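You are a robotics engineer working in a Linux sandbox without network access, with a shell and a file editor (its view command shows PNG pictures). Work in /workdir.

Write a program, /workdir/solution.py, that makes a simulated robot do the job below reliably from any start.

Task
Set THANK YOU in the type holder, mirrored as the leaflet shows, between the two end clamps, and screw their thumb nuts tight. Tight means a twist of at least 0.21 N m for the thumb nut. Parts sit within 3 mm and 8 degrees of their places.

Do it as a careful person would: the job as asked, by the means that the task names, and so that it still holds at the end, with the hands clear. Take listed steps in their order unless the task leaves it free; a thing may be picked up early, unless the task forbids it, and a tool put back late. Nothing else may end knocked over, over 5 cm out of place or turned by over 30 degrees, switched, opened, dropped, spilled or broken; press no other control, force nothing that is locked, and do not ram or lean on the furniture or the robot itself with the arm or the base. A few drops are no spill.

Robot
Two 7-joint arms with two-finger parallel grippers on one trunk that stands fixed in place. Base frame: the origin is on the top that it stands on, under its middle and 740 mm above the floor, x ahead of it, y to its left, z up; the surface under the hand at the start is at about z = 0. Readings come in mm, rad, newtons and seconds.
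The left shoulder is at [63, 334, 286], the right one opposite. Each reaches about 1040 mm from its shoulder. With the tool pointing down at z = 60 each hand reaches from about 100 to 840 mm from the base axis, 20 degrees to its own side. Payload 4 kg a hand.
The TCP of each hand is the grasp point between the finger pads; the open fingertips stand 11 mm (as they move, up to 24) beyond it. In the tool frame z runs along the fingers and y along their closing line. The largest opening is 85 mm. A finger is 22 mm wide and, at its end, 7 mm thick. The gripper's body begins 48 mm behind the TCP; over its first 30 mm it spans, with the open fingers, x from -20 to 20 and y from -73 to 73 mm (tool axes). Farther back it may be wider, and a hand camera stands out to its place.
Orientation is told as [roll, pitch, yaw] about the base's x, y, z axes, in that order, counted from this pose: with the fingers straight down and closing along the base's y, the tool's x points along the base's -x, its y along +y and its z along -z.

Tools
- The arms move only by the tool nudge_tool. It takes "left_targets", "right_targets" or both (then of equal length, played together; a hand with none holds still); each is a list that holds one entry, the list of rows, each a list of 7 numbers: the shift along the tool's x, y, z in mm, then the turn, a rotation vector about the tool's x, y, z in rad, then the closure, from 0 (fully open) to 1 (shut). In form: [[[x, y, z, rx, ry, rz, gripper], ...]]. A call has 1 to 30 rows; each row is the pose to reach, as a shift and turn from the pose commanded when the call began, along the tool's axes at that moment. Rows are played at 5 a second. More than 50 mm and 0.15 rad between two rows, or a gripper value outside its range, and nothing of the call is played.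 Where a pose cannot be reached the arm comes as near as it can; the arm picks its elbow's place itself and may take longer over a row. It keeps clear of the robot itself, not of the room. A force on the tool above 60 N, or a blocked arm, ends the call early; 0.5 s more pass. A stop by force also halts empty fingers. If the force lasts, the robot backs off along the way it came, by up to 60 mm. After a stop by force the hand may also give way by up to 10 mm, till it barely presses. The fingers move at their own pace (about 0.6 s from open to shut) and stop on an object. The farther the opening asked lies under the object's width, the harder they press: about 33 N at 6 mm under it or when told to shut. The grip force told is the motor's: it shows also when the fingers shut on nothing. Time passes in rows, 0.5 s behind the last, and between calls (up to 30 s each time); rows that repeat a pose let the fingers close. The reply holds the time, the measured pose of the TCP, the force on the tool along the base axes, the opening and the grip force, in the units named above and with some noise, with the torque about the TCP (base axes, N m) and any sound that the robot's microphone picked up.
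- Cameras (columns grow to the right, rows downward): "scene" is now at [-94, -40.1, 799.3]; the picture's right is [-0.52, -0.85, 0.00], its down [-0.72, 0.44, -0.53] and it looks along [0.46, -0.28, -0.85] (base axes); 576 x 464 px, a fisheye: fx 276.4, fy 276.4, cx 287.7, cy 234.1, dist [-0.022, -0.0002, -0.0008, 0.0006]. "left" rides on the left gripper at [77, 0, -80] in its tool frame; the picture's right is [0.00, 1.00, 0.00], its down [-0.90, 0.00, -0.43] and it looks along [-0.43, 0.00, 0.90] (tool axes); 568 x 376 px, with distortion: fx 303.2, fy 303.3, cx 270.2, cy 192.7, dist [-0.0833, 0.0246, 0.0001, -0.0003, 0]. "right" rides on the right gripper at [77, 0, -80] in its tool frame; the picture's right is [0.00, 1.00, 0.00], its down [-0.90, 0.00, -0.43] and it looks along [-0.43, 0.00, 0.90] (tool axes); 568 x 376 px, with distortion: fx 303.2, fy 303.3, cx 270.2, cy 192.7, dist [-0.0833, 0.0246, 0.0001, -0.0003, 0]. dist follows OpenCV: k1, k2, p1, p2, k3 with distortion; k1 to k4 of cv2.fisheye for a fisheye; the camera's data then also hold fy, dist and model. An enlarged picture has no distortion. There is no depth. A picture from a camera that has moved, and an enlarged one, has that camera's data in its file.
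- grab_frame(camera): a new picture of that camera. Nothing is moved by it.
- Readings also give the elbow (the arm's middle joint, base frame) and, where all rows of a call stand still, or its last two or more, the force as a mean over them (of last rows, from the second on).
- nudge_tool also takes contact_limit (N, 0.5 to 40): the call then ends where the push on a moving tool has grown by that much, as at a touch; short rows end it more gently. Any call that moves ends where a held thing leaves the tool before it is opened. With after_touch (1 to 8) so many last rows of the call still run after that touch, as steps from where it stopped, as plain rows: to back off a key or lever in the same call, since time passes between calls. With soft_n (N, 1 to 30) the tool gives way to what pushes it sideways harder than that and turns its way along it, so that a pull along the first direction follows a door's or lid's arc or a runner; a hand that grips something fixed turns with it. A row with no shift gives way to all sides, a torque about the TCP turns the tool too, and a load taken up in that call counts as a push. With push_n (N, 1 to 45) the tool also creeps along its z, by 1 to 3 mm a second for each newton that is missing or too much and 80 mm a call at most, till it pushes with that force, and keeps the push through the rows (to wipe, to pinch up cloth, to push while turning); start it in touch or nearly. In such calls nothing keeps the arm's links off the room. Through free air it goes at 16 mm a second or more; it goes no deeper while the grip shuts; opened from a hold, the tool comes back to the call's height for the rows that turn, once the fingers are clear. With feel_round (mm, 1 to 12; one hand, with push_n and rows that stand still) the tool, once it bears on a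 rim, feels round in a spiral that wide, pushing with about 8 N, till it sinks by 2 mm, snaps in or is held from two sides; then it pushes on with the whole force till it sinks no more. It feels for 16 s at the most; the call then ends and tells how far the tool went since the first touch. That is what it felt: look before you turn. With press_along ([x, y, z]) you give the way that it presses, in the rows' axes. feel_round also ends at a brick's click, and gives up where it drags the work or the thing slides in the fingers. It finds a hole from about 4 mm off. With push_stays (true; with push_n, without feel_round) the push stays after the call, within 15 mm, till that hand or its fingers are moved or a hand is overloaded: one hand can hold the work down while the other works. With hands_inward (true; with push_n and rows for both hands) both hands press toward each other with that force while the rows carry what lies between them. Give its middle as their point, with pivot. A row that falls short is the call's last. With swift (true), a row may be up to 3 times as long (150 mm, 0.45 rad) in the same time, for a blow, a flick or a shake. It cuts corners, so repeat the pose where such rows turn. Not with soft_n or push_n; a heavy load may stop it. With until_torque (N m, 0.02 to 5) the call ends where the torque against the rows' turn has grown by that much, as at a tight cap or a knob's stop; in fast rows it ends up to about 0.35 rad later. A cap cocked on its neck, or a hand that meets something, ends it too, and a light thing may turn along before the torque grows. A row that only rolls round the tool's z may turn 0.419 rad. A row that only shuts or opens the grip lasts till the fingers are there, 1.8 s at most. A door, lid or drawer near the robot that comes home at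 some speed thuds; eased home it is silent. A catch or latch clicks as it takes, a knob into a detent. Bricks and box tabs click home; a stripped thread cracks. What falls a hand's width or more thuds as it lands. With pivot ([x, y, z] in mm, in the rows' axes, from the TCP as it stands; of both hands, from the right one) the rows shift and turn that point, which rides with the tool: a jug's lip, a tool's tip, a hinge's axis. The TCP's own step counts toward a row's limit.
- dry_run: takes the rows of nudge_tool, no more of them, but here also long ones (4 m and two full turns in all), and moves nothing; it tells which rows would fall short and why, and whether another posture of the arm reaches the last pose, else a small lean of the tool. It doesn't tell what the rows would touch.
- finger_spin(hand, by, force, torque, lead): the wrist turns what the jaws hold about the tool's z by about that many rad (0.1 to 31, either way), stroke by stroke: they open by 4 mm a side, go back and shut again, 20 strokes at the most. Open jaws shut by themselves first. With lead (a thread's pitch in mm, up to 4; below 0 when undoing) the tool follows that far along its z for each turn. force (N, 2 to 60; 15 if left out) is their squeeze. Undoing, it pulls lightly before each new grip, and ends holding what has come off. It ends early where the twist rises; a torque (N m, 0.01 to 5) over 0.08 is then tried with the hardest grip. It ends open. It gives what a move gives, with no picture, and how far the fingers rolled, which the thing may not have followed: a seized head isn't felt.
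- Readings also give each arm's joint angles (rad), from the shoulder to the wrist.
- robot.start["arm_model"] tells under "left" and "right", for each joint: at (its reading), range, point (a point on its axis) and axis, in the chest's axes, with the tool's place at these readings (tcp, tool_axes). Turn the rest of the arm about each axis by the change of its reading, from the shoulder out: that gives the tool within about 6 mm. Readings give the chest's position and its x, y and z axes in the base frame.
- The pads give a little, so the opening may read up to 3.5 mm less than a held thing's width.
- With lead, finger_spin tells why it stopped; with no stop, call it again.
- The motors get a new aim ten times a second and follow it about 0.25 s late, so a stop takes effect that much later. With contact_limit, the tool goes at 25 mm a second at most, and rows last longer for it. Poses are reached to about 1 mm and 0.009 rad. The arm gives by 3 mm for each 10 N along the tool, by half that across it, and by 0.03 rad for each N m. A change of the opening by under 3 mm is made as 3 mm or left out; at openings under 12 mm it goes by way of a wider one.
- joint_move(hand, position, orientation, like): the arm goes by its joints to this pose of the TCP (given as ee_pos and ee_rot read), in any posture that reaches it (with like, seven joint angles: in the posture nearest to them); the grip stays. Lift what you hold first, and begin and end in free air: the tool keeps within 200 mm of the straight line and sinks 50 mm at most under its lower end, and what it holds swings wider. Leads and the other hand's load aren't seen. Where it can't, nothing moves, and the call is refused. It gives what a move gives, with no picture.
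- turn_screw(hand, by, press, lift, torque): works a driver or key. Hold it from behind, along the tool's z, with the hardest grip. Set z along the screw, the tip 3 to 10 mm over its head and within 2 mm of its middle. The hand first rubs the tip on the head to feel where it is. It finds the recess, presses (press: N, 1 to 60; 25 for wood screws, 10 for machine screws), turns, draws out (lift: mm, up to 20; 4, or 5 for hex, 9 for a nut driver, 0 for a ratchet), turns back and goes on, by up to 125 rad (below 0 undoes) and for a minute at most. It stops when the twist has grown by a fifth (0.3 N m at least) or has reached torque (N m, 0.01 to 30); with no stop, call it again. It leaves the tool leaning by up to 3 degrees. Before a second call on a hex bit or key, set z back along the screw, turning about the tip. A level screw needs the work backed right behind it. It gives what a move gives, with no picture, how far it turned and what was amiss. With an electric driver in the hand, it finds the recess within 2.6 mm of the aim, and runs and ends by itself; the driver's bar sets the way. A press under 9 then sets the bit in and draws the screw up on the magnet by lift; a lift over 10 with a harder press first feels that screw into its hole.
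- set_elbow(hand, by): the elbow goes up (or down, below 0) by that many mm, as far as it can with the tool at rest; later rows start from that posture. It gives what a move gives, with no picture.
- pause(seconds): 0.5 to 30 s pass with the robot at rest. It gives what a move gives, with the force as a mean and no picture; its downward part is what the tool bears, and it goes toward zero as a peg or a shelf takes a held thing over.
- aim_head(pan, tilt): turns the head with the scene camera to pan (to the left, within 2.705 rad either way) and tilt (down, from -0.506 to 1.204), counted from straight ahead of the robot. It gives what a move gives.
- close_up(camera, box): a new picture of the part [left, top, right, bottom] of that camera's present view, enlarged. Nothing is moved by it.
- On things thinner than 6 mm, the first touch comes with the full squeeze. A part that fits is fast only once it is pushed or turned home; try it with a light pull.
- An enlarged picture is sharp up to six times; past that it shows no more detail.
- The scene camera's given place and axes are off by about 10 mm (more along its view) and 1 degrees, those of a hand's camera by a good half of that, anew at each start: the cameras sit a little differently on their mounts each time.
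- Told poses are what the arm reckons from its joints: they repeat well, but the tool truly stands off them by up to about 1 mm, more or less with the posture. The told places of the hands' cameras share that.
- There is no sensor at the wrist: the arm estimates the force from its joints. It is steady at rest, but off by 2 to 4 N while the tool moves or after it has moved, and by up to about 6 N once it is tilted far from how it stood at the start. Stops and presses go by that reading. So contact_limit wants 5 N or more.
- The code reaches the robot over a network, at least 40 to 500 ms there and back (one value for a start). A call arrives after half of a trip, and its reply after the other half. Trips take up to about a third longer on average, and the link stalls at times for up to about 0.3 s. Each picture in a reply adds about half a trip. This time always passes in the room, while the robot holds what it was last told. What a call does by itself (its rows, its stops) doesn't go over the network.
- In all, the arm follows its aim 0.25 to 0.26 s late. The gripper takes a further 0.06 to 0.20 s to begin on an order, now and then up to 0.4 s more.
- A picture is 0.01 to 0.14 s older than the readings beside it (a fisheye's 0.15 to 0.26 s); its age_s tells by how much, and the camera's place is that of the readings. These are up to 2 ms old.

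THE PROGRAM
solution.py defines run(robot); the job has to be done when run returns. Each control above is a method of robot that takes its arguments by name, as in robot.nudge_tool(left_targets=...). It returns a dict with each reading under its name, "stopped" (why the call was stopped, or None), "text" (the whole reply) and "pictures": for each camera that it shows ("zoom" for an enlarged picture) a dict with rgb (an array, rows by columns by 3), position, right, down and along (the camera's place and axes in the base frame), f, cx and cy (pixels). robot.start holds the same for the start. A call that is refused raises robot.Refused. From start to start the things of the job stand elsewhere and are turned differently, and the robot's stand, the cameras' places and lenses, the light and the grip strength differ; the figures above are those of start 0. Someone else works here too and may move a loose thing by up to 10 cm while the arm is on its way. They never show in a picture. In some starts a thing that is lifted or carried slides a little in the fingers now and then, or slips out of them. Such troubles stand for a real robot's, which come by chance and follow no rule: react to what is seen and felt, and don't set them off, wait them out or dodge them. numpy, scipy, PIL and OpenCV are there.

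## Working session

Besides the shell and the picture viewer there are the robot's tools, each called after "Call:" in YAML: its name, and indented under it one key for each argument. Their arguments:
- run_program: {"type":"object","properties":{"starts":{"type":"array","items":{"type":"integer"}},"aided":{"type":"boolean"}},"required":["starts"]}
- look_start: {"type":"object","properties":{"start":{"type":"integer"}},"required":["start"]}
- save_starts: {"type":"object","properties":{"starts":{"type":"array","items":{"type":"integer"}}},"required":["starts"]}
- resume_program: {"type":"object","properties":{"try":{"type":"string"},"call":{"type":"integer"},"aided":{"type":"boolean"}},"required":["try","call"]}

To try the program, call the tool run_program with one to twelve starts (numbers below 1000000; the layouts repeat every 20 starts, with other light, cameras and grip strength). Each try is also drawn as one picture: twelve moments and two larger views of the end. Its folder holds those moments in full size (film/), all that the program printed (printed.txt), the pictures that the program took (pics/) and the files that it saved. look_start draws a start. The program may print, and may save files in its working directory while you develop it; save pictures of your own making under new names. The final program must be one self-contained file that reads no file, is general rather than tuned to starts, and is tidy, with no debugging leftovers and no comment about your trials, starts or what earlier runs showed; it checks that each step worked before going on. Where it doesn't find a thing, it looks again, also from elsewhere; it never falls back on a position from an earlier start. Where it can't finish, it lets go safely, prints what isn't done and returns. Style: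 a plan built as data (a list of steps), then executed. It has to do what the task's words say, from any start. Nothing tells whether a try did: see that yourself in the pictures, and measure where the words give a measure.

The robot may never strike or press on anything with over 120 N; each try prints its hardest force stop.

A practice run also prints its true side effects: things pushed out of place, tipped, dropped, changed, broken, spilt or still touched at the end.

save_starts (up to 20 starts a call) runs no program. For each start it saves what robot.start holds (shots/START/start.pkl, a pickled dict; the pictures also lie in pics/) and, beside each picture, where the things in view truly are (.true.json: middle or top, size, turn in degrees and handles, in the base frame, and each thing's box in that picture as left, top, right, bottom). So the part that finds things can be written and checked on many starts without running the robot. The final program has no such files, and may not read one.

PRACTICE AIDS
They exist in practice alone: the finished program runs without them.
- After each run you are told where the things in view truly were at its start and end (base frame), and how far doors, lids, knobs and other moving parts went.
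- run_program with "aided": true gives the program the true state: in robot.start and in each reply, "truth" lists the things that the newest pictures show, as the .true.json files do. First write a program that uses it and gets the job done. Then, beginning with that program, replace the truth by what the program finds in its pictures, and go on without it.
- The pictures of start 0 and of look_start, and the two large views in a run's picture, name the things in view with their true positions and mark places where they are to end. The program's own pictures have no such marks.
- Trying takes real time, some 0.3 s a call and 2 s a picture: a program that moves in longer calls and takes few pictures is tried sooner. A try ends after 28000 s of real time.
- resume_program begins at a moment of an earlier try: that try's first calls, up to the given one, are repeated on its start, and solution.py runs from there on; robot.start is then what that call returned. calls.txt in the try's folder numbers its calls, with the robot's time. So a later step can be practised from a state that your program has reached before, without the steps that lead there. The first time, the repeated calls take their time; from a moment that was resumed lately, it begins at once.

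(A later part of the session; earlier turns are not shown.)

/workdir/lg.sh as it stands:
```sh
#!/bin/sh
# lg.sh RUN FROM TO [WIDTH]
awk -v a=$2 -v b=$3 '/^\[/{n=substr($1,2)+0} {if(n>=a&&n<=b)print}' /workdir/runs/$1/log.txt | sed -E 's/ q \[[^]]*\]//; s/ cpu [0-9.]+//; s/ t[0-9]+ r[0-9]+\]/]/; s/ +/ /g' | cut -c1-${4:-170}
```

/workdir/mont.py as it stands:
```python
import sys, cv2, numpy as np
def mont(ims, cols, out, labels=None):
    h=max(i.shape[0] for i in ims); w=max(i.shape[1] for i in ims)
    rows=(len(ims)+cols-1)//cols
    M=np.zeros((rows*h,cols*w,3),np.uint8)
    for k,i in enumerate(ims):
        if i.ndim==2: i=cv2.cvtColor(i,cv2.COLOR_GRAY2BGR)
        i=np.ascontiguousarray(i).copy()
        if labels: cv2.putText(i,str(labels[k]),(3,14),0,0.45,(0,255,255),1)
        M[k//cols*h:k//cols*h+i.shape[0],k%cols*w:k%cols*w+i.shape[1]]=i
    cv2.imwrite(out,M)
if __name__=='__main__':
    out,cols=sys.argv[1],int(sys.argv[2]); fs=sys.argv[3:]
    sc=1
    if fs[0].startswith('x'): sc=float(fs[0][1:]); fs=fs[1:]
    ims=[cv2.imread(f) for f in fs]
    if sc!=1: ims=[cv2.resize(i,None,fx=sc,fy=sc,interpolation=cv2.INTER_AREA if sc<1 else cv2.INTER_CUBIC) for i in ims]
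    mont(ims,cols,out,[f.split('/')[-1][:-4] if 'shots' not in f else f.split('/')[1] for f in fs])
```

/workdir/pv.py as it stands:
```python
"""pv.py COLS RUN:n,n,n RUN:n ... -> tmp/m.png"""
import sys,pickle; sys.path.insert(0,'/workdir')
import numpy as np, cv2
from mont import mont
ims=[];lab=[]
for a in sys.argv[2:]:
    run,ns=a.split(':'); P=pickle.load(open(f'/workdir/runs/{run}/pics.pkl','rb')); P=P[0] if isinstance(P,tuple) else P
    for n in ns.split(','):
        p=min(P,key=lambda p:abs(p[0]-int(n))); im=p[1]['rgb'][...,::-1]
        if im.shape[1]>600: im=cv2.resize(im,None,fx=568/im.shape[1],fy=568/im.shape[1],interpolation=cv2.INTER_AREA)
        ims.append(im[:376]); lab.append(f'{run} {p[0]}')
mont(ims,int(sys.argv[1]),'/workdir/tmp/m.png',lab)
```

Call:
run_program:
  starts: [100,101,102,103,104,105,106,107,108,109,110,111]

```text
start 100: the program ran to its end; ended at 846 s after 366 calls; force stops 0; side effects: none; picture: runs/025_start100/film.png
truly, at the start (base frame, mm): letter t block middle [427.0, -95.0, 14.0], turned -58.0 degrees; letter h block middle [298.0, -328.0, 14.0], turned -151.0 degrees; letter a block middle [525.0, -255.0, 14.0], turned -43.0 degrees; letter n block middle [388.0, -63.0, 14.0], turned -153.0 degrees; letter k block middle [476.0, -165.0, 14.0], turned 167.0 degrees; heart block middle [133.0, -184.0, 14.0], turned -84.0 degrees; letter y block middle [378.0, -347.0, 14.0], turned 139.0 degrees; letter o block middle [253.0, 26.0, 14.0], turned 22.0 degrees; letter u block middle [634.0, -362.0, 14.0], turned 137.0 degrees; heart block middle [92.0, -43.0, 14.0], turned -113.0 degrees; end clamp middle [59.0, 102.0, 5.0], turned 118.0 degrees; end clamp middle [582.0, -515.0,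 5.0], turned 55.0 degrees; thumb nut middle [164.0, 72.0, 7.0], turned 103.0 degrees; thumb nut middle [774.0, -341.0, 7.0], turned 119.0 degrees; leaflet middle [496.0, 35.0, 133.0], turned -45.0 degrees
truly, at the end (base frame, mm): letter t block middle [425.0, -208.0, 26.0], turned -45.0 degrees; letter h block middle [407.0, -192.0, 26.0], turned 135.0 degrees; letter a block middle [390.0, -174.0, 26.0], turned -45.0 degrees; letter n block middle [373.0, -157.0, 26.0], turned 135.0 degrees; letter k block middle [356.0, -140.0, 26.0], turned -45.0 degrees; heart block middle [316.0, -180.0, 26.0], turned -45.0 degrees; letter y block middle [367.0, -231.0, 26.0], turned -45.0 degrees; letter o block middle [350.0, -214.0, 26.0], turned -45.0 degrees; letter u block middle [333.0, -198.0, 26.0], turned -45.0 degrees; heart block middle [384.0, -249.0, 26.0], turned -46.0 degrees; end clamp middle [434.0, -258.0, 17.0], turned -46.0 degrees; end clamp middle [308.0, -131.0, 17.0], turned 135.0 degrees; thumb nut middle [300.0, -124.0, 29.0], turned 102.0 degrees; thumb nut middle [441.0, -266.0, 29.0], turned 101.0 degrees; leaflet middle [496.0, 35.0, 133.0], turned -45.0 degrees
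end 366 846.0

start 101: the program ran to its end; ended at 912 s after 352 calls; force stops 0; side effects: none; picture: runs/025_start101/film.png
truly, at the start (base frame, mm): letter t block middle [558.0, -511.0, 14.0], turned -43.0 degrees; letter h block middle [414.0, 126.0, 14.0], turned 176.0 degrees; letter a block middle [231.0, -298.0, 14.0], turned 164.0 degrees; letter n block middle [403.0, 22.0, 14.0], turned 49.0 degrees; letter k block middle [170.0, -256.0, 14.0], turned 129.0 degrees; heart block middle [511.0, 297.0, 14.0], turned 58.0 degrees; letter y block middle [371.0, -354.0, 14.0], turned 92.0 degrees; letter o block middle [146.0, -52.0, 14.0], turned -169.0 degrees; letter u block middle [222.0, -238.0, 14.0], turned 91.0 degrees; heart block middle [238.0, 42.0, 14.0], turned 96.0 degrees; end clamp middle [296.0, 266.0, 5.0], turned 114.0 degrees; end clamp middle [286.0, -493.0, 5.0], turned -74.0 degrees; thumb nut middle [441.0, 216.0, 7.0], turned -88.0 degrees; thumb nut middle [400.0, -523.0, 7.0], turned -26.0 degrees; leaflet middle [560.0, -77.0, 133.0], turned -88.0 degrees
truly, at the end (base frame, mm): letter t block middle [352.0, -198.0, 26.0], turned -90.0 degrees; letter h block middle [352.0, -173.0, 26.0], turned -90.0 degrees; letter a block middle [352.0, -149.0, 26.0], turned -90.0 degrees; letter n block middle [352.0, -125.0, 26.0], turned 90.0 degrees; letter k block middle [352.0, -101.0, 26.0], turned -90.0 degrees; heart block middle [295.0, -197.0, 26.0], turned -91.0 degrees; letter y block middle [295.0, -173.0, 26.0], turned -90.0 degrees; letter o block middle [295.0, -149.0, 26.0], turned -90.0 degrees; letter u block middle [295.0, -125.0, 26.0], turned -90.0 degrees; heart block middle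 [295.0, -101.0, 26.0], turned -90.0 degrees; end clamp middle [324.0, -61.0, 17.0], turned 90.0 degrees; end clamp middle [324.0, -240.0, 17.0], turned -92.0 degrees; thumb nut middle [324.0, -50.0, 29.0], turned -35.0 degrees; thumb nut middle [324.0, -250.0, 29.0], turned -35.0 degrees
68 Setback: the fingers did not get hold of the clamp.
end 352 911.5

start 102: the program ran to its end; ended at 979 s after 390 calls; force stops 0; side effects: none; picture: runs/025_start102/film.png
truly, at the start (base frame, mm): letter t block middle [178.0, -289.0, 14.0], turned -98.0 degrees; letter h block middle [423.0, -158.0, 14.0], turned -21.0 degrees; letter a block middle [195.0, -233.0, 14.0], turned -44.0 degrees; letter n block middle [172.0, -52.0, 14.0], turned -134.0 degrees; letter k block middle [114.0, -251.0, 14.0], turned -172.0 degrees; heart block middle [87.0, -24.0, 14.0], turned -57.0 degrees; letter y block middle [417.0, -296.0, 14.0], turned 150.0 degrees; letter o block middle [497.0, 82.0, 14.0], turned -78.0 degrees; letter u block middle [330.0, -494.0, 14.0], turned 137.0 degrees; heart block middle [427.0, 108.0, 14.0], turned 33.0 degrees; end clamp middle [239.0, 266.0, 5.0], turned 54.0 degrees; end clamp middle [237.0, -493.0, 5.0], turned -53.0 degrees; thumb nut middle [363.0, 99.0, 7.0], turned 157.0 degrees; thumb nut middle [518.0, -484.0, 7.0], turned -109.0 degrees; leaflet middle [566.0, -181.0, 133.0], turned -90.0 degrees
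truly, at the end (base frame, mm): letter t block middle [352.0, -198.0, 26.0], turned -90.0 degrees; letter h block middle [353.0, -173.0, 26.0], turned 90.0 degrees; letter a block middle [352.0, -149.0, 26.0], turned -90.0 degrees; letter n block middle [352.0, -125.0, 26.0], turned -89.0 degrees; letter k block middle [352.0, -101.0, 26.0], turned -90.0 degrees; heart block middle [295.0, -199.0, 26.0], turned -90.0 degrees; letter y block middle [296.0, -174.0, 26.0], turned -90.0 degrees; letter o block middle [296.0, -150.0, 26.0], turned -90.0 degrees; letter u block middle [296.0, -126.0, 26.0], turned -90.0 degrees; heart block middle [296.0, -101.0, 26.0], turned -91.0 degrees; end clamp middle [323.0, -60.0, 17.0], turned 90.0 degrees; end clamp middle [324.0, -240.0, 17.0], turned -90.0 degrees; thumb nut middle [324.0, -50.0, 29.0], turned 165.0 degrees; thumb nut middle [324.0, -250.0, 29.0], turned -31.0 degrees
70 Setback: the fingers did not get hold of the clamp.
251 SLIP right [370.9, -373.0, 91.2]
251 Setback: the right arm was stopped on its way: stopped in row 6 (right hand): the held thing left th
end 390 978.4

start 103: the program ran to its end; ended at 1019 s after 438 calls; force stops 0; side effects: none; picture: runs/025_start103/film.png
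truly, at the start (base frame, mm): letter t block middle [347.0, -140.0, 14.0], turned 12.0 degrees; letter h block middle [272.0, 457.0, 14.0], turned -172.0 degrees; letter a block middle [236.0, -167.0, 14.0], turned -31.0 degrees; letter n block middle [169.0, 346.0, 14.0], turned -40.0 degrees; letter k block middle [216.0, 153.0, 14.0], turned -61.0 degrees; heart block middle [402.0, 698.0, 14.0], turned 5.0 degrees; letter y block middle [445.0, 267.0, 14.0], turned -23.0 degrees; letter u block middle [442.0, 6.0, 14.0], turned 130.0 degrees; heart block middle [337.0, 463.0, 14.0], turned 160.0 degrees; end clamp middle [218.0, 605.0, 5.0], turned 74.0 degrees; end clamp middle [301.0, -6.0, 5.0], turned -66.0 degrees; thumb nut middle [446.0, 540.0, 7.0], turned 73.0 degrees; thumb nut middle [423.0, -119.0, 7.0], turned 56.0 degrees; leaflet middle [592.0, 268.0, 133.0], turned -88.0 degrees
truly, at the end (base frame, mm): letter t block middle [353.0, 202.0, 26.0], turned -90.0 degrees; letter h block middle [352.0, 227.0, 26.0], turned -90.0 degrees; letter a block middle [353.0, 251.0, 26.0], turned -90.0 degrees; letter n block middle [352.0, 275.0, 26.0], turned -89.0 degrees; letter k block middle [352.0, 300.0, 26.0], turned -90.0 degrees; heart block middle [296.0, 202.0, 26.0], turned -90.0 degrees; letter y block middle [296.0, 228.0, 26.0], turned -90.0 degrees; letter o block middle [295.0, 252.0, 26.0], turned -90.0 degrees; letter u block middle [296.0, 276.0, 26.0], turned -90.0 degrees; heart block middle [295.0, 300.0, 26.0], turned -90.0 degrees; end clamp middle [325.0, 160.0, 17.0], turned -90.0 degrees; end clamp middle [324.0, 340.0, 17.0], turned 90.0 degrees; thumb nut middle [324.0, 350.0, 29.0], turned 56.0 degrees; thumb nut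 middle [324.0, 150.0, 29.0], turned 90.0 degrees
107 Setback: the fingers did not get hold of the K.
end 438 1018.8

start 104: the program ran to its end; ended at 993 s after 359 calls; force stops 0; side effects: none; picture: runs/025_start104/film.png
truly, at the start (base frame, mm): letter t block middle [514.0, -547.0, 14.0], turned -102.0 degrees; letter h block middle [512.0, -189.0, 14.0], turned -141.0 degrees; letter a block middle [601.0, -404.0, 14.0], turned -21.0 degrees; letter n block middle [483.0, -396.0, 14.0], turned -82.0 degrees; letter k block middle [304.0, -385.0, 14.0], turned -59.0 degrees; heart block middle [224.0, -123.0, 14.0], turned 58.0 degrees; letter y block middle [402.0, -500.0, 14.0], turned -91.0 degrees; letter o block middle [345.0, -71.0, 14.0], turned -13.0 degrees; letter u block middle [569.0, -318.0, 14.0], turned 134.0 degrees; heart block middle [152.0, -139.0, 14.0], turned 171.0 degrees; end clamp middle [210.0, 7.0, 5.0], turned 132.0 degrees; end clamp middle [641.0, -526.0, 5.0], turned -35.0 degrees; thumb nut middle [271.0, 144.0, 7.0], turned -156.0 degrees; thumb nut middle [801.0, -410.0, 7.0], turned -23.0 degrees; leaflet middle [596.0, -41.0, 133.0], turned -45.0 degrees
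truly, at the end (base frame, mm): letter t block middle [460.0, -245.0, 26.0], turned -45.0 degrees; letter h block middle [442.0, -227.0, 26.0], turned 135.0 degrees; letter a block middle [425.0, -210.0, 26.0], turned -45.0 degrees; letter n block middle [408.0, -193.0, 26.0], turned -45.0 degrees; letter k block middle [391.0, -176.0, 26.0], turned -45.0 degrees; heart block middle [352.0, -216.0, 26.0], turned -45.0 degrees; letter y block middle [403.0, -267.0, 26.0], turned -45.0 degrees; letter o block middle [386.0, -250.0, 26.0], turned -45.0 degrees; letter u block middle [369.0, -233.0, 26.0], turned -45.0 degrees; heart block middle [420.0, -285.0, 26.0], turned -44.0 degrees; end clamp middle [343.0, -167.0, 17.0], turned 136.0 degrees; end clamp middle [469.0, -294.0, 17.0], turned -45.0 degrees; thumb nut middle [335.0, -160.0, 29.0], turned -173.0 degrees; thumb nut middle [477.0, -301.0, 29.0], turned 1.0 degrees; leaflet middle [596.0, -41.0, 133.0], turned -45.0 degrees
end 359 992.9

start 105: the program ran to its end; ended at 780 s after 320 calls; force stops 0; side effects: none; picture: runs/025_start105/film.png
truly, at the start (base frame, mm): letter t block middle [308.0, -265.0, 14.0], turned -82.0 degrees; letter h block middle [703.0, 309.0, 14.0], turned 53.0 degrees; letter a block middle [289.0, -55.0, 14.0], turned -20.0 degrees; letter n block middle [540.0, 201.0, 14.0], turned 40.0 degrees; letter k block middle [170.0, 85.0, 14.0], turned 61.0 degrees; heart block middle [479.0, 145.0, 14.0], turned -74.0 degrees; letter y block middle [11.0, 171.0, 14.0], turned -144.0 degrees; letter o block middle [572.0, 248.0, 14.0], turned 54.0 degrees; letter u block middle [321.0, 1.0, 14.0], turned 28.0 degrees; heart block middle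 [393.0, 332.0, 14.0], turned -26.0 degrees; end clamp middle [502.0, 438.0, 5.0], turned 127.0 degrees; end clamp middle [92.0, -95.0, 5.0], turned -108.0 degrees; thumb nut middle [688.0, 398.0, 7.0], turned 155.0 degrees; thumb nut middle [184.0, -40.0, 7.0], turned 169.0 degrees; leaflet middle [525.0, -30.0, 133.0], turned -135.0 degrees
truly, at the end (base frame, mm): letter t block middle [321.0, 106.0, 26.0], turned -135.0 degrees; letter h block middle [339.0, 123.0, 26.0], turned 45.0 degrees; letter a block middle [357.0, 140.0, 26.0], turned -135.0 degrees; letter n block middle [373.0, 158.0, 26.0], turned 45.0 degrees; letter k block middle [390.0, 175.0, 26.0], turned -135.0 degrees; heart block middle [351.0, 215.0, 26.0], turned -135.0 degrees; letter y block middle [299.0, 164.0, 26.0], turned -135.0 degrees; letter o block middle [317.0, 181.0, 26.0], turned 45.0 degrees; letter u block middle [333.0, 198.0, 26.0], turned -135.0 degrees; heart block middle [282.0, 146.0, 26.0], turned -135.0 degrees; end clamp middle [399.0, 224.0, 17.0], turned 45.0 degrees; end clamp middle [272.0, 97.0, 17.0], turned -135.0 degrees; thumb nut middle [264.0, 89.0, 29.0], turned 133.0 degrees; thumb nut middle [406.0, 231.0, 29.0], turned 150.0 degrees; leaflet middle [525.0, -30.0, 133.0], turned -135.0 degrees
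end 320 779.6

start 106: the program ran to its end; ended at 876 s after 356 calls; force stops 0; side effects: none; picture: runs/025_start106/film.png
truly, at the start (base frame, mm): letter t block middle [394.0, -374.0, 14.0], turned 144.0 degrees; letter h block middle [25.0, -254.0, 14.0], turned -155.0 degrees; letter a block middle [387.0, -59.0, 14.0], turned 1.0 degrees; letter n block middle [485.0, -139.0, 14.0], turned 66.0 degrees; letter k block middle [245.0, -325.0, 14.0], turned -121.0 degrees; heart block middle [105.0, 151.0, 14.0], turned 161.0 degrees; letter y block middle [471.0, -345.0, 14.0], turned -24.0 degrees; letter o block middle [127.0, -100.0, 14.0], turned -144.0 degrees; letter u block middle [681.0, -344.0, 14.0], turned -133.0 degrees; heart block middle [253.0, 84.0, 14.0], turned 157.0 degrees; end clamp middle [144.0, 33.0, 5.0], turned 124.0 degrees; end clamp middle [558.0, -514.0, 5.0], turned -74.0 degrees; thumb nut middle [145.0, 241.0, 7.0], turned 153.0 degrees; thumb nut middle [559.0, -360.0, 7.0], turned 176.0 degrees; leaflet middle [543.0, 16.0, 133.0], turned -47.0 degrees
truly, at the end (base frame, mm): letter t block middle [390.0, -174.0, 26.0], turned -45.0 degrees; letter h block middle [372.0, -156.0, 26.0], turned 135.0 degrees; letter a block middle [355.0, -138.0, 26.0], turned -45.0 degrees; letter n block middle [337.0, -122.0, 26.0], turned 135.0 degrees; letter k block middle [320.0, -105.0, 26.0], turned -44.0 degrees; heart block middle [350.0, -214.0, 26.0], turned -46.0 degrees; letter y block middle [332.0, -197.0, 26.0], turned -45.0 degrees; letter o block middle [314.0, -180.0, 26.0], turned -45.0 degrees; letter u block middle [298.0, -162.0, 26.0], turned -45.0 degrees; heart block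 middle [280.0, -146.0, 26.0], turned -45.0 degrees; end clamp middle [399.0, -224.0, 17.0], turned -45.0 degrees; end clamp middle [272.0, -96.0, 17.0], turned 136.0 degrees; thumb nut middle [406.0, -230.0, 29.0], turned -173.0 degrees; thumb nut middle [264.0, -89.0, 29.0], turned 158.0 degrees; leaflet middle [543.0, 16.0, 133.0], turned -47.0 degrees
end 356 875.6

start 107: the program ran to its end; ended at 919 s after 389 calls; force stops 0; side effects: none; picture: runs/025_start107/film.png
truly, at the start (base frame, mm): letter t block middle [299.0, 378.0, 14.0], turned 25.0 degrees; letter h block middle [366.0, 353.0, 14.0], turned -88.0 degrees; letter a block middle [236.0, 62.0, 14.0], turned 113.0 degrees; letter n block middle [374.0, 505.0, 14.0], turned -43.0 degrees; letter k block middle [499.0, 191.0, 14.0], turned -154.0 degrees; heart block middle [610.0, 423.0, 14.0], turned 124.0 degrees; letter y block middle [109.0, -102.0, 14.0], turned 18.0 degrees; letter o block middle [542.0, 367.0, 14.0], turned 29.0 degrees; letter u block middle [97.0, 194.0, 14.0], turned 124.0 degrees; heart block middle [801.0, 275.0, 14.0], turned 85.0 degrees; end clamp middle [581.0, 620.0, 5.0], turned 49.0 degrees; end clamp middle [164.0, 10.0, 5.0], turned 57.0 degrees; thumb nut middle [663.0, 376.0, 7.0], turned 3.0 degrees; thumb nut middle [311.0, -111.0, 7.0], turned -159.0 degrees; leaflet middle [556.0, 27.0, 133.0], turned -140.0 degrees
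truly, at the end (base frame, mm): letter t block middle [392.0, 177.0, 26.0], turned -135.0 degrees; letter h block middle [411.0, 195.0, 26.0], turned -135.0 degrees; letter a block middle [428.0, 212.0, 26.0], turned -135.0 degrees; letter n block middle [445.0, 229.0, 26.0], turned -135.0 degrees; letter k block middle [461.0, 246.0, 26.0], turned -135.0 degrees; heart block middle [420.0, 285.0, 26.0], turned -134.0 degrees; letter y block middle [369.0, 234.0, 26.0], turned -135.0 degrees; letter o block middle [386.0, 251.0, 26.0], turned 45.0 degrees; letter u block middle [403.0, 268.0, 26.0], turned -134.0 degrees; heart block middle [352.0, 217.0, 26.0], turned -134.0 degrees; end clamp middle [342.0, 167.0, 17.0], turned -135.0 degrees; end clamp middle [470.0, 294.0, 17.0], turned 46.0 degrees; thumb nut middle [335.0, 160.0, 29.0], turned -164.0 degrees; thumb nut middle [477.0, 301.0, 29.0], turned -7.0 degrees; leaflet middle [556.0, 27.0, 133.0], turned -140.0 degrees
275 SLIP left [663.8, 376.8, 92.4]
275 Setback: the left arm did not get through: stopped in row 2 (left hand): the held thing left the too
328 Setback: the right arm cannot go the way that was planned.
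329 Setback: the right arm cannot go the way that was planned.
end 389 919.3

start 108: the program ran to its end; ended at 912 s after 406 calls; force stops 0; side effects: none; picture: runs/025_start108/film.png
truly, at the start (base frame, mm): letter t block middle [539.0, -185.0, 14.0], turned 21.0 degrees; letter h block middle [111.0, 25.0, 14.0], turned -154.0 degrees; letter a block middle [184.0, -216.0, 14.0], turned 74.0 degrees; letter n block middle [111.0, -67.0, 14.0], turned 133.0 degrees; letter k block middle [269.0, -383.0, 14.0], turned -23.0 degrees; heart block middle [216.0, 153.0, 14.0], turned 8.0 degrees; letter y block middle [624.0, -385.0, 14.0], turned 123.0 degrees; letter o block middle [83.0, -156.0, 14.0], turned -11.0 degrees; letter u block middle [516.0, -240.0, 14.0], turned 15.0 degrees; heart block middle [271.0, 62.0, 14.0], turned 117.0 degrees; end clamp middle [-40.0, 102.0, 5.0], turned 120.0 degrees; end clamp middle [490.0, -364.0, 5.0], turned -9.0 degrees; thumb nut middle [-1.0, 249.0, 7.0], turned -99.0 degrees; thumb nut middle [450.0, -227.0, 7.0], turned 41.0 degrees; leaflet middle [454.0, 101.0, 133.0], turned -45.0 degrees
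truly, at the end (base frame, mm): letter t block middle [318.0, -102.0, 26.0], turned -45.0 degrees; letter h block middle [301.0, -85.0, 26.0], turned 135.0 degrees; letter a block middle [284.0, -68.0, 26.0], turned -45.0 degrees; letter n block middle [267.0, -51.0, 26.0], turned 136.0 degrees; letter k block middle [250.0, -34.0, 26.0], turned -45.0 degrees; heart block middle [278.0, -143.0, 26.0], turned -45.0 degrees; letter y block middle [261.0, -125.0, 26.0], turned -45.0 degrees; letter o block middle [244.0, -108.0, 26.0], turned -45.0 degrees; letter u block middle [227.0, -91.0, 26.0], turned -45.0 degrees; heart block middle [210.0, -75.0, 26.0], turned -45.0 degrees; end clamp middle [329.0, -153.0, 17.0], turned -45.0 degrees; end clamp middle [201.0, -25.0, 17.0], turned 135.0 degrees; thumb nut middle [335.0, -160.0, 29.0], turned -146.0 degrees; thumb nut middle [194.0, -18.0, 29.0], turned 22.0 degrees; leaflet middle [454.0, 101.0, 133.0], turned -45.0 degrees
end 406 912.0

start 109: the program ran to its end; ended at 914 s after 393 calls; force stops 0; side effects: none; picture: runs/025_start109/film.png
truly, at the start (base frame, mm): letter t block middle [254.0, -360.0, 14.0], turned 171.0 degrees; letter h block middle [120.0, -92.0, 14.0], turned -13.0 degrees; letter a block middle [496.0, -322.0, 14.0], turned 96.0 degrees; letter n block middle [271.0, 222.0, 14.0], turned -119.0 degrees; letter k block middle [296.0, -405.0, 14.0], turned 126.0 degrees; heart block middle [163.0, -288.0, 14.0], turned -49.0 degrees; letter y block middle [412.0, -170.0, 14.0], turned -69.0 degrees; letter o block middle [209.0, -79.0, 14.0], turned -140.0 degrees; letter u block middle [473.0, -616.0, 14.0], turned -141.0 degrees; heart block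 middle [262.0, -59.0, 14.0], turned 69.0 degrees; end clamp middle [68.0, 86.0, 5.0], turned 22.0 degrees; end clamp middle [434.0, -492.0, 5.0], turned -24.0 degrees; thumb nut middle [281.0, 96.0, 7.0], turned 156.0 degrees; thumb nut middle [734.0, -337.0, 7.0], turned 74.0 degrees; leaflet middle [526.0, -84.0, 133.0], turned -47.0 degrees
truly, at the end (base frame, mm): letter t block middle [389.0, -244.0, 26.0], turned -45.0 degrees; letter h block middle [372.0, -226.0, 26.0], turned -45.0 degrees; letter a block middle [355.0, -209.0, 26.0], turned -45.0 degrees; letter n block middle [338.0, -193.0, 26.0], turned -45.0 degrees; letter k block middle [320.0, -176.0, 26.0], turned -45.0 degrees; heart block middle [349.0, -285.0, 26.0], turned -45.0 degrees; letter y block middle [331.0, -266.0, 26.0], turned -45.0 degrees; letter o block middle [314.0, -249.0, 26.0], turned -45.0 degrees; letter u block middle [297.0, -232.0, 26.0], turned -45.0 degrees; heart block middle [280.0, -215.0, 26.0], turned -45.0 degrees; end clamp middle [399.0, -294.0, 17.0], turned -45.0 degrees; end clamp middle [271.0, -167.0, 17.0], turned 135.0 degrees; thumb nut middle [264.0, -160.0, 29.0], turned 137.0 degrees; thumb nut middle [406.0, -301.0, 29.0], turned 100.0 degrees; leaflet middle [526.0, -84.0, 133.0], turned -47.0 degrees
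end 393 914.0

start 110: the program ran to its end; ended at 819 s after 339 calls; force stops 0; side effects: none; picture: runs/025_start110/film.png
truly, at the start (base frame, mm): letter t block middle [463.0, -491.0, 14.0], turned -99.0 degrees; letter h block middle [246.0, 69.0, 14.0], turned 5.0 degrees; letter a block middle [424.0, -429.0, 14.0], turned 4.0 degrees; letter n block middle [218.0, -123.0, 14.0], turned -106.0 degrees; letter k block middle [508.0, -190.0, 14.0], turned 129.0 degrees; heart block middle [242.0, -34.0, 14.0], turned 59.0 degrees; letter y block middle [796.0, -335.0, 14.0], turned -64.0 degrees; letter o block middle [325.0, -315.0, 14.0], turned -24.0 degrees; letter u block middle [668.0, -424.0, 14.0], turned 136.0 degrees; heart block middle [437.0, -129.0, 14.0], turned 44.0 degrees; end clamp middle [93.0, -105.0, 5.0], turned 164.0 degrees; end clamp middle [721.0, -511.0, 5.0], turned -69.0 degrees; thumb nut middle [147.0, 118.0, 7.0], turned -35.0 degrees; thumb nut middle [594.0, -479.0, 7.0], turned 8.0 degrees; leaflet middle [581.0, -54.0, 133.0], turned -49.0 degrees
truly, at the end (base frame, mm): letter t block middle [460.0, -245.0, 26.0], turned -45.0 degrees; letter h block middle [443.0, -227.0, 26.0], turned -45.0 degrees; letter a block middle [425.0, -209.0, 26.0], turned -45.0 degrees; letter n block middle [408.0, -192.0, 26.0], turned -45.0 degrees; letter k block middle [391.0, -175.0, 26.0], turned -45.0 degrees; heart block middle [419.0, -285.0, 26.0], turned -45.0 degrees; letter y block middle [401.0, -266.0, 26.0], turned -45.0 degrees; letter o block middle [385.0, -249.0, 26.0], turned -45.0 degrees; letter u block middle [367.0, -232.0, 26.0], turned -45.0 degrees; heart block middle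 [351.0, -215.0, 26.0], turned -45.0 degrees; end clamp middle [342.0, -167.0, 17.0], turned 135.0 degrees; end clamp middle [469.0, -295.0, 17.0], turned -45.0 degrees; thumb nut middle [477.0, -301.0, 29.0], turned 33.0 degrees; thumb nut middle [335.0, -160.0, 29.0], turned 52.0 degrees
181 SLIP left [437.3, -128.3, 92.5]
181 Setback: the left arm did not get through: stopped in row 2 (left hand): the held thing left the too
end 339 819.1

start 111: the program ran to its end; ended at 621 s after 356 calls; force stops 0; side effects: type y is still touched; picture: runs/025_start111/film.png
truly, at the start (base frame, mm): letter t block middle [167.0, -293.0, 14.0], turned -58.0 degrees; letter h block middle [381.0, -17.0, 14.0], turned 107.0 degrees; letter a block middle [306.0, -512.0, 14.0], turned 108.0 degrees; letter n block middle [247.0, -29.0, 14.0], turned -179.0 degrees; letter k block middle [160.0, -345.0, 14.0], turned -66.0 degrees; heart block middle [211.0, -137.0, 14.0], turned -157.0 degrees; letter y block middle [562.0, -479.0, 14.0], turned 58.0 degrees; letter o block middle [408.0, -97.0, 14.0], turned 54.0 degrees; letter u block middle [248.0, -539.0, 14.0], turned -30.0 degrees; heart block middle [415.0, -236.0, 14.0], turned 99.0 degrees; end clamp middle [154.0, 59.0, 5.0], turned 94.0 degrees; end clamp middle [387.0, -593.0, 5.0], turned 80.0 degrees; thumb nut middle [487.0, 104.0, 7.0], turned -61.0 degrees; thumb nut middle [443.0, -679.0, 7.0], turned -112.0 degrees; leaflet middle [559.0, -227.0, 133.0], turned -94.0 degrees
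truly, at the end (base frame, mm): letter t block middle [352.0, -298.0, 26.0], turned -90.0 degrees; letter h block middle [352.0, -273.0, 26.0], turned 90.0 degrees; letter a block middle [352.0, -249.0, 26.0], turned -90.0 degrees; letter n block middle [353.0, -224.0, 26.0], turned -89.0 degrees; letter k block middle [352.0, -200.0, 26.0], turned -90.0 degrees; heart block middle [296.0, -201.0, 26.0], turned -90.0 degrees; letter y block middle [423.0, -491.0, 73.0], turned 101.0 degrees; letter o block middle [296.0, -251.0, 26.0], turned 89.0 degrees; letter u block middle [296.0, -226.0, 26.0], turned -90.0 degrees; heart block middle [415.0, -236.0, 14.0], turned 99.0 degrees; end clamp middle [324.0, -160.0, 17.0], turned 90.0 degrees; end clamp middle [324.0, -340.0, 17.0], turned -90.0 degrees; thumb nut middle [487.0, 104.0, 7.0], turned -61.0 degrees; thumb nut middle [443.0, -679.0, 7.0], turned -112.0 degrees; leaflet middle [559.0, -227.0, 133.0], turned -94.0 degrees
105 Setback: the fingers did not get hold of the K.
332 Setback: the right arm cannot go the way that was planned.
333 Setback: the right arm cannot go the way that was planned.
334 Setback: the right arm cannot go the way that was planned.
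335 Setback: the right arm cannot go the way that was planned.
336 Setback: the right arm cannot go the way that was planned.
337 Setback: the right arm cannot go the way that was planned.
338 Setback: the right arm cannot go the way that was planned.
339 Setback: the right arm cannot go the way that was planned.
340 Setback: the right arm cannot go the way that was planned.
341 Setback: the right arm cannot go the way that was planned.
342 Setback: the right arm cannot go the way that was planned.
343 Setback: the right arm cannot go the way that was planned.
344 Setback: the right arm cannot go the way that was planned.
345 Setback: the right arm cannot go the way that was planned.
346 Setback: the right arm cannot go the way that was planned.
347 Setback: the right arm cannot go the way that was planned.
348 Setback: the right arm cannot go the way that was planned.
349 Setback: the right arm cannot go the way that was planned.
350 Setback: the right arm cannot go the way that was planned.
350 Giving up: all attempts to set the Y at x 24, y -28 have failed.
end 356 620.6
```

```bash
cd /workdir; awk '/^\[/{n=substr($1,2)+0} {if(n>=314&&n<=336)print}' runs/025_start111/log.txt | grep -v "notice" | sed -E 's/ t[0-9]+ r[0-9]+\]/]/; s/ +/ /g' | cut -c1-260; echo; awk '/^\[/{n=substr($1,2)+0} {if(n>=322&&n<=334)print}' runs/025_start107/log.txt | grep -v "notice" | sed -E 's/ t[0-9]+ r[0-9]+\]/]/; s/ +/ /g' | cut -c1-260
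```

```text
[315] nudge r 6 [444.1, -595.9, 92.2] [-0.002, 0.702, -1.372] F [-1.9, -0.4, -0.9] w 31.9 q [-0.99 1.08 -0.38 1.1 -0.08 1.58 2.5 ] 4.7 
[317] nudge r 11 {'contact_limit': 14} [437.0, -560.9, 67.6] [-0.004, 0.698, -1.374] F [-3.0, -1.1, -1.3] w 31.9 q [-0.99 1.06 -0.39 1.25 -0.08 1.44 2.49] 7.8 
[318] nudge r 10 {'contact_limit': 14} [435.1, -551.2, 38.8] [-0.002, 0.705, -1.372] F [-2.7, 0.4, 10.2] w 31.9 q [-0.98 1.1 -0.39 1.29 -0.08 1.37 2.5 ] 6.8 
[318] lower ((0, 25), (0, -1)) -> 2.3 part [ 2.34 0.13 -0.14 -0.05 0.33 0.23] cpu 0.0
[319] nudge r 1 [435.0, -551.2, 38.7] [-0.002, 0.707, -1.374] F [-1.6, 0.8, 1.3] w 41.9 q [-0.98 1.1 -0.39 1.29 -0.08 1.37 2.5 ] 3.4 
[320] nudge r 2 [443.9, -597.1, 91.0] [0.007, 0.695, -1.368] F [-1.9, -0.7, -1.7] w 41.9 q [-1. 1.07 -0.39 1.1 -0.07 1.57 2.5 ] 1.8 
[320] plan set the Y at x 24, y -28: right RELOC pick [ 429.79 -525.96 32.75 4.91 -0.7 ] put [ 378.78 -510.33 25. 4.92 0.87] cpu 1.8
[322] nudge l 20 [321.6, 455.8, 140.9] [0.0, 0.049, -1.009] F [1.4, 0.0, -3.1] w 41.9 q [ 0.23 0.27 0.78 2.26 -0.22 0.7 -1.44] 8.6 
[324] nudge l 4 [204.2, 528.0, 135.0] [0.0, -0.004, -0.7] F [2.7, -2.3, -5.0] w 41.9 q [-0.16 0.19 0.92 2.4 -0.27 0.64 -1.16] 3.0 
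[326] nudge r 11 [419.7, -476.1, 91.3] [0.002, -0.698, -1.377] F [-2.3, 0.0, -0.5] w 41.9 q [0.53 0.65 0.53 2.28 1.09 0.44 0.62] 5.7 
[328] nudge r 11 {'contact_limit': 14} [424.9, -503.5, 59.2] [-0.002, -0.702, -1.372] F [-2.8, 0.0, 1.2] w 41.9 q [0.53 0.8 0.65 2.28 1.28 0.26 0.45] 4.6 
[329] nudge r 10 {'contact_limit': 14} [430.4, -525.6, 32.0] [-0.002, -0.702, -1.372] F [-1.0, 0.8, 0.2] w 41.9 q [ 0.66 1.05 0.98 2.27 1.46 -0.11 0.24] 5.6 
[330] nudge r 1 [430.3, -525.5, 32.0] [-0.002, -0.702, -1.372] F [-1.1, 0.9, 0.2] w 31.9 q [ 0.66 1.05 0.98 2.27 1.46 -0.11 0.24] 2.1 
[331] nudge r 3 [419.0, -477.2, 91.7] [0.002, -0.701, -1.372] F [-0.7, -0.8, -0.5] w 31.9 q [ 0.99 1.12 1.38 2.29 2.05 -0.46 -0.34] 3.9 
[332] set_e r 0 {'by': 300} [420.3, -477.3, 91.5] [0.003, -0.702, -1.374] F [-0.9, -1.1, 0.2] w 31.9 q [ 0.88 0.88 1.08 2.29 2.86 -0.21 -1.15] 5.3 ['right hand out of reach, approached as far as the arm can: row 1']
Setback: the right arm cannot go the way that was planned.
[333] set_e r 0 {'by': 300} [420.2, -477.4, 91.5] [0.001, -0.702, -1.374] F [-0.8, -0.9, -0.3] w 31.9 q [ 0.87 0.87 1.07 2.29 2.92 -0.21 -1.21] 3.6 ['right hand out of reach, approached as far as the arm can: row 1']
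Setback: the right arm cannot go the way that was planned.
[334] set_e r 0 {'by': 300} [420.2, -477.4, 91.4] [0.001, -0.702, -1.372] F [-0.8, -0.8, -0.4] w 31.9 q [ 0.87 0.87 1.07 2.29 2.92 -0.21 -1.21] 2.7 ['right hand out of reach, approached as far as the arm can: row 1']
Setback: the right arm cannot go the way that was planned.
[335] set_e r 0 {'by': 300} [420.2, -477.4, 91.4] [0.001, -0.702, -1.372] F [-0.7, -0.9, -0.3] w 31.9 q [ 0.87 0.87 1.07 2.29 2.92 -0.21 -1.21] 2.7 ['right hand out of reach, approached as far as the arm can: row 1']
Setback: the right arm cannot go the way that was planned.
[336] set_e r 0 {'by': 300} [420.2, -477.4, 91.4] [0.001, -0.702, -1.372] F [-0.7, -0.8, -0.4] w 31.9 q [ 0.87 0.87 1.07 2.29 2.92 -0.21 -1.21] 2.4 ['right hand out of reach, approached as far as the arm can: row 1']
Setback: the right arm cannot go the way that was planned.

[322] nudge l 15 {'contact_limit': 14} [336.7, 358.3, 64.1] [0.002, 0.875, 0.979] F [-1.1, 1.1, -0.6] w 28.1 q [-0.64 0.92 -0.21 1.78 -0.25 1.24 2.79] 10.0 
[323] nudge l 15 {'contact_limit': 14} [321.9, 334.9, 23.8] [0.0, 0.867, 0.986] F [-1.7, 1.3, 0.1] w 28.1 q [-0.67 1. -0.28 1.86 -0.22 1.07 2.76] 8.7 
[323] lower ((0, 25), (0, -1)) -> -0.9 part [ 0.94 -0.08 -0.44 -0.15 0.24 -0.12] cpu 0.0
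[324] nudge l 1 [322.4, 335.1, 23.1] [0.0, 0.867, 0.988] F [-0.6, 2.1, 1.3] w 37.8 q [-0.67 1. -0.28 1.86 -0.22 1.07 2.76] 2.3 
[325] nudge l 3 [366.7, 402.8, 91.5] [-0.002, 0.866, 0.986] F [-0.6, 0.7, -2.7] w 37.8 q [-0.72 0.93 -0.27 1.61 -0.18 1.4 2.72] 2.4 
[325] plan screw the nut at x 100, y 0: right RELOC pick [299.4 300.82 28.81 4.13 0.8 ] put [152.25 80.11 26.46 4.12 -0.77] cpu 0.6
[327] nudge r 8 [193.2, 242.7, 137.7] [-0.003, 0.633, -2.049] F [1.7, 0.1, -3.9] w 38.6 q [ 1.7 0.58 0.35 1.95 0.47 0.04 -0.83] 6.1 
[328] set_e r 0 {'by': 300} [193.5, 242.8, 138.0] [-0.003, 0.633, -2.05] F [1.7, 0.2, -3.9] w 38.6 q [ 1.7 0.58 0.35 1.95 0.47 0.04 -0.83] 1.9 ['right hand out of reach, approached as far as the arm can: row 1']
Setback: the right arm cannot go the way that was planned.
[328] plan screw the nut at x 100, y 0: right RELOC pick [300.2 302.03 27.77 4.13 0.9 ] put [236.53 79.21 25.18 4.12 -0.67] cpu 0.6
[329] set_e r 0 {'by': 300} [193.5, 242.8, 137.9] [-0.003, 0.633, -2.05] F [1.7, 0.2, -3.8] w 38.6 q [ 1.7 0.58 0.35 1.95 0.47 0.04 -0.83] 2.1 ['right hand out of reach, approached as far as the arm can: row 1']
Setback: the right arm cannot go the way that was planned.
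[329] plan screw the nut at x 100, y 0: right RELOC pick [300.35 302.26 29.61 7.27 -0.7 ] put [159.65 236.52 24.64 6.22 0.87] cpu 0.6
[331] nudge r 3 [128.8, 221.0, 132.6] [0.012, 0.471, -1.667] F [2.0, -0.8, -1.3] w 38.6 q [ 1.26 0.55 -0.26 1.9 0.53 0.26 -0.46] 3.2 
[332] set_e r 0 {'by': 300} [128.6, 221.3, 132.2] [0.005, 0.469, -1.669] F [1.5, -1.0, -0.9] w 38.6 q [ 1.25 0.55 -0.27 1.9 0.53 0.26 -0.46] 1.6 ['right hand out of reach, approached as far as the arm can: row 1']
[334] nudge r 20 [280.0, 232.0, 93.2] [0.0, -0.644, 0.857] F [1.1, -1.0, -2.0] w 38.6 q [ 0.92 0.81 -0.64 1.88 1.77 0.69 1.18] 7.5 
```

```bash
cd /workdir && grep -v "^START" tmp/kin_all.txt | grep -v "views \[6, 6\]" | sort | uniq -c; grep -c START tmp/kin_all.txt; grep -o "wall [0-9]*" tmp/kin_all.txt | sort -k2 -n | head -5; grep -o "cpu [0-9]*" tmp/kin_all.txt | sort -k2 -n | tail -5;  wc -l tmp/tip_all.txt; grep FAILED tmp/tip_all.txt | cut -c1-250; grep -o "wall -\?[0-9]*" tmp/tip_all.txt | sort -k2 -n | head -5; ps aux | grep "tmp/t_" | head -5
```

```text
      2     Setback: the right arm has no clear way.
      1     Setback: there is no way to take the Y.
      1    examine
114
wall 84
wall 84
wall 84
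wall 84
wall 84
cpu 49
cpu 54
cpu 63
cpu 65
cpu 99
138 tmp/tip_all.txt
12 FAILED nut [-216.   43.   14.] tilt 1.6 r:nut:0.9>-0.7 NONE [there is no way to take the nut.] NONE [there is no way to take the nut.] NONE [there is no way to take the nut.] NONE [there is no way to take the nut.] NONE [there is no way to take th
8 FAILED nut [-189.   82.   14.] tilt 1.6 r:nut:-0.0>-0.0 r:nut:0.0>0.0 r:nut:0.0>0.0 r:nut:0.0>0.0 r:nut:0.0>0.0 r:nut:0.0>0.0 r:nut:0.0>0.0 r:nut:0.0>0.0 r:nut:0.0>0.0 r:nut:0.0>0.0 r:nut:0.0>0.0 r:nut:0.0>0.0 r:nut:0.0>0.0 r:nut:0.0>0.0 wall 103 t
wall 89
wall 93
wall 93
wall 93
wall 94
agent     9597  0.0  0.1   5260  4212 ?        S    12:07   0:00 sh -c for s in 11 12 13; do timeout 1200 python3 tmp/t_tip.py $s 0 1 2 3 4 5 6 7 8 9 10 11 12 13 14 16 17 18 19; done
agent     9778  0.0  0.0   7696  3272 ?        S    12:47   0:00 timeout 1200 python3 tmp/t_tip.py 13 0 1 2 3 4 5 6 7 8 9 10 11 12 13 14 16 17 18 19
agent    10023  0.0  0.0   4320  2644 ?        S    12:55   0:00 grep tmp/t_
```

```bash
cd /workdir && n=$(grep "plan set the Y" runs/025_start111/log.txt | head -1 | sed -E 's/^\[([0-9]+).*/\1/'); ./lg.sh 025_start111 $n 314 210 | grep -v "notice"; grep "^12 FAILED\|^8 FAILED" tmp/tip_all.txt | cut -c1-100; grep -B3 -A3 "no way to take the Y" tmp/kin_all.txt
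```

```text
[307] blobs 4 [[570.0, -484.0], [692.0, -268.0], [692.0, -256.0], [552.0, -334.0]]
[307] locate Y 4 views seed [ 569.68 -484.15 14.67] -> [ 563.97 -477.5 12. ] z-axis [0.54 0.84 0. ] x-axis [-0. -0. 1.] filled 0.65 truth None
[307] plan set the Y at x 24, y -28: right RELOC pick [ 555.85 -490.13 36.11 4.14 0.7 ] put [ 434.83 -550.97 36.46 4.91 0.7 ]
[309] nudge r 6 [530.2, -528.9, 92.0] [-0.002, 0.702, -2.14] F [-1.6, -0.3, -0.1] w 41.9 4.0 
[311] nudge r 20 {'contact_limit': 14} [556.3, -489.5, 36.2] [0.002, 0.7, -2.138] F [-2.5, -1.8, 0.7] w 41.9 8.1 
[312] nudge r 1 [556.2, -489.8, 36.5] [0.002, 0.7, -2.138] F [-2.4, -1.7, 0.7] w 31.9 4.3 
[313] nudge r 3 [530.2, -529.2, 91.9] [0.002, 0.7, -2.138] F [-1.2, -0.4, -0.5] w 31.9 3.2 
12 FAILED nut [-216.   43.   14.] tilt 1.6 r:nut:0.9>-0.7 NONE [there is no way to take the nut.] NO
8 FAILED nut [-189.   82.   14.] tilt 1.6 r:nut:-0.0>-0.0 r:nut:0.0>0.0 r:nut:0.0>0.0 r:nut:0.0>0.0 
  views [6, 6] t 378 cpu 10 wall 123 end z [330, 330]
START 8 rests [19, 83]
   examine
    Setback: there is no way to take the Y.
  views [6, 6] t 428 cpu 22 wall 134 end z [450, 330]
START 9 rests [17, 82]
  views [6, 6] t 465 cpu 24 wall 116 end z [330, 330]
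```

```bash
cd /workdir && ./lg.sh 025_start111 288 307 330 | cut -c1-250; python3 pv.py 3 025_start111:297,299,301,303,305,307 2>&1 | tail -3
```

```text
[288] notice | heart nut nut unseen 119
[288] notice | heart nut nut unseen 119
[288] notice | heart nut nut unseen 119
[288] fit share 0.94 n 72 d [ 0.87 2.33 0. 0.03 -0.04 -2.21] at [ 625.24 -161.47 0.73 -1.61]
[288] fit share 0.42 n 35 d [-0.3 2.06 0. 0. 0. 0.08] at [ 594.96 -157.33 0.66 -1.57]
[288] notice | heart nut nut unseen 119
[288] notice | heart nut nut unseen 119
[288] fit share 0.65 n 48 d [ 0.04 0.53 0. 0.01 -0.01 8.3 ] at [ 667.77 -516.1 0.92 -1.43]
[288] notice | heart nut nut unseen 119
[288] blobs 0 []
[288] blobs 0 []
[288] blobs 0 []
[288] blobs 2 [[549.0, -484.0], [617.0, -160.0]]
[288] blobs 0 []
[288] blobs 1 [[549.0, -484.0]]
[290] nudge r 3 [421.0, -759.4, 328.9] [0.002, 0.007, 0.522] F [-2.1, 0.7, -0.7] w 41.9 2.4 
[291] set_e r 0 {'by': 300} [420.8, -759.7, 329.8] [-0.002, 0.003, 0.522] F [-2.1, 0.4, -0.6] w 41.9 2.8 ['right hand out of reach, approached as far as the arm can: row 1']
[292] notice nut[442, -681, -90] heart[415, -238, 99] | heart nut nut unseen 90
[292] blobs 2 [[552.0, -481.0], [587.0, 62.0]]
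[292] EXAMINE Y [ 551.68 -481.17 14.62]
[294] nudge r 6 [447.5, -540.4, 330.4] [-0.005, 0.002, 0.522] F [-1.8, -0.4, 0.1] w 41.9 3.2 
[295] notice heart[414, -237, 99] nut[443, -679, -90] Y[562, -480, 54] | Y heart nut nut unseen 84
[295] blobs 4 [[555.0, -481.0], [564.0, -490.0], [578.0, -7.0], [584.0, 11.0]]
[297] nudge r 8 [551.4, -600.2, 330.2] [0.004, -0.002, 1.573] F [-2.3, 0.6, -0.1] w 41.9 5.2 
[298] notice nut[445, -679, -90] Y[563, -481, 54] | Y heart nut nut unseen 84
[298] blobs 4 [[564.0, -487.0], [551.0, -157.0], [557.0, -130.0], [14.0, -179.0]]
[300] nudge r 20 [489.8, -473.6, 330.0] [0.0, -0.004, -1.916] F [-1.5, 0.2, -0.9] w 41.9 7.0 
[301] set_e r 0 {'by': 300} [489.3, -472.8, 330.1] [0.0, -0.002, -1.92] F [-1.8, 0.0, 0.0] w 41.9 2.9 ['right hand out of reach, approached as far as the arm can: row 1']
[303] nudge r 10 [448.0, -421.1, 330.0] [0.005, -0.004, -0.52] F [-0.7, 0.5, -1.0] w 41.9 4.5 
[304] notice Y[562, -479, 54] | Y heart nut nut unseen 84
[304] blobs 6 [[555.0, -472.0], [570.0, -484.0], [693.0, -382.0], [693.0, -370.0], [578.0, -70.0]]
[306] nudge r 9 [551.5, -500.5, 351.2] [0.0, 0.403, -1.572] F [-3.1, 0.0, -0.4] w 41.9 4.2 
[307] notice heart[415, -238, 99] Y[562, -479, 54] | Y heart nut nut unseen 82
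[307] blobs 4 [[570.0, -484.0], [692.0, -268.0], [692.0, -256.0], [552.0, -334.0]]
[307] locate Y 4 views seed [ 569.68 -484.15 14.67] -> [ 563.97 -477.5 12. ] z-axis [0.54 0.84 0. ] x-axis [-0. -0. 1.] filled 0.65 truth None
[307] plan set the Y at x 24, y -28: right RELOC pick [ 555.85 -490.13 36.11 4.14 0.7 ] put [ 434.83 -550.97 36.46 4.91 0.7 ]
```

```bash
cd /workdir && grep -n " Y\[" runs/025_start111/log.txt | head -8 | cut -c1-250;  grep -n "SEARCH\|EXAMINE\|Done\|Setback" runs/025_start111/log.txt | head -24 | cut -c1-120
```

```text
336:[295 t492 r1292] notice heart[414, -237, 99] nut[443, -679, -90] Y[562, -480, 54] | Y heart nut nut unseen 84 cpu 3.8
339:[298 t499 r1308] notice nut[445, -679, -90] Y[563, -481, 54] | Y heart nut nut unseen 84 cpu 3.1
344:[304 t513 r1335] notice Y[562, -479, 54] | Y heart nut nut unseen 84 cpu 2.6
347:[307 t519 r1349] notice heart[415, -238, 99] Y[562, -479, 54] | Y heart nut nut unseen 82 cpu 2.2
84:Done: hang the clamp at x -100, y 0.
100:Done: hang the clamp at x 100, y 0.
109:Setback: the fingers did not get hold of the K.
111:[106 t189 r527] SEARCH K 1
149:Done: set the K at x -49, y 28.
168:Done: set the N at x -25, y 28.
188:Done: set the A at x -0, y 28.
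189:[174 t300 r803] SEARCH H 1
220:Done: set the H at x 24, y 28.
254:Done: set the T at x 48, y 28.
272:Done: set the heart at x -49, y -28.
292:Done: set the U at x -25, y -28.
313:Done: set the O at x -0, y -28.
314:[281 t470 r1215] SEARCH Y 1
334:[292 t486 r1275] EXAMINE Y [ 551.68 -481.17   14.62]
371:Setback: the right arm cannot go the way that was planned.
373:Setback: the right arm cannot go the way that was planned.
375:Setback: the right arm cannot go the way that was planned.
377:Setback: the right arm cannot go the way that was planned.
379:Setback: the right arm cannot go the way that was planned.
381:Setback: the right arm cannot go the way that was planned.
383:Setback: the right arm cannot go the way that was planned.
385:Setback: the right arm cannot go the way that was planned.
387:Setback: the right arm cannot go the way that was planned.
```

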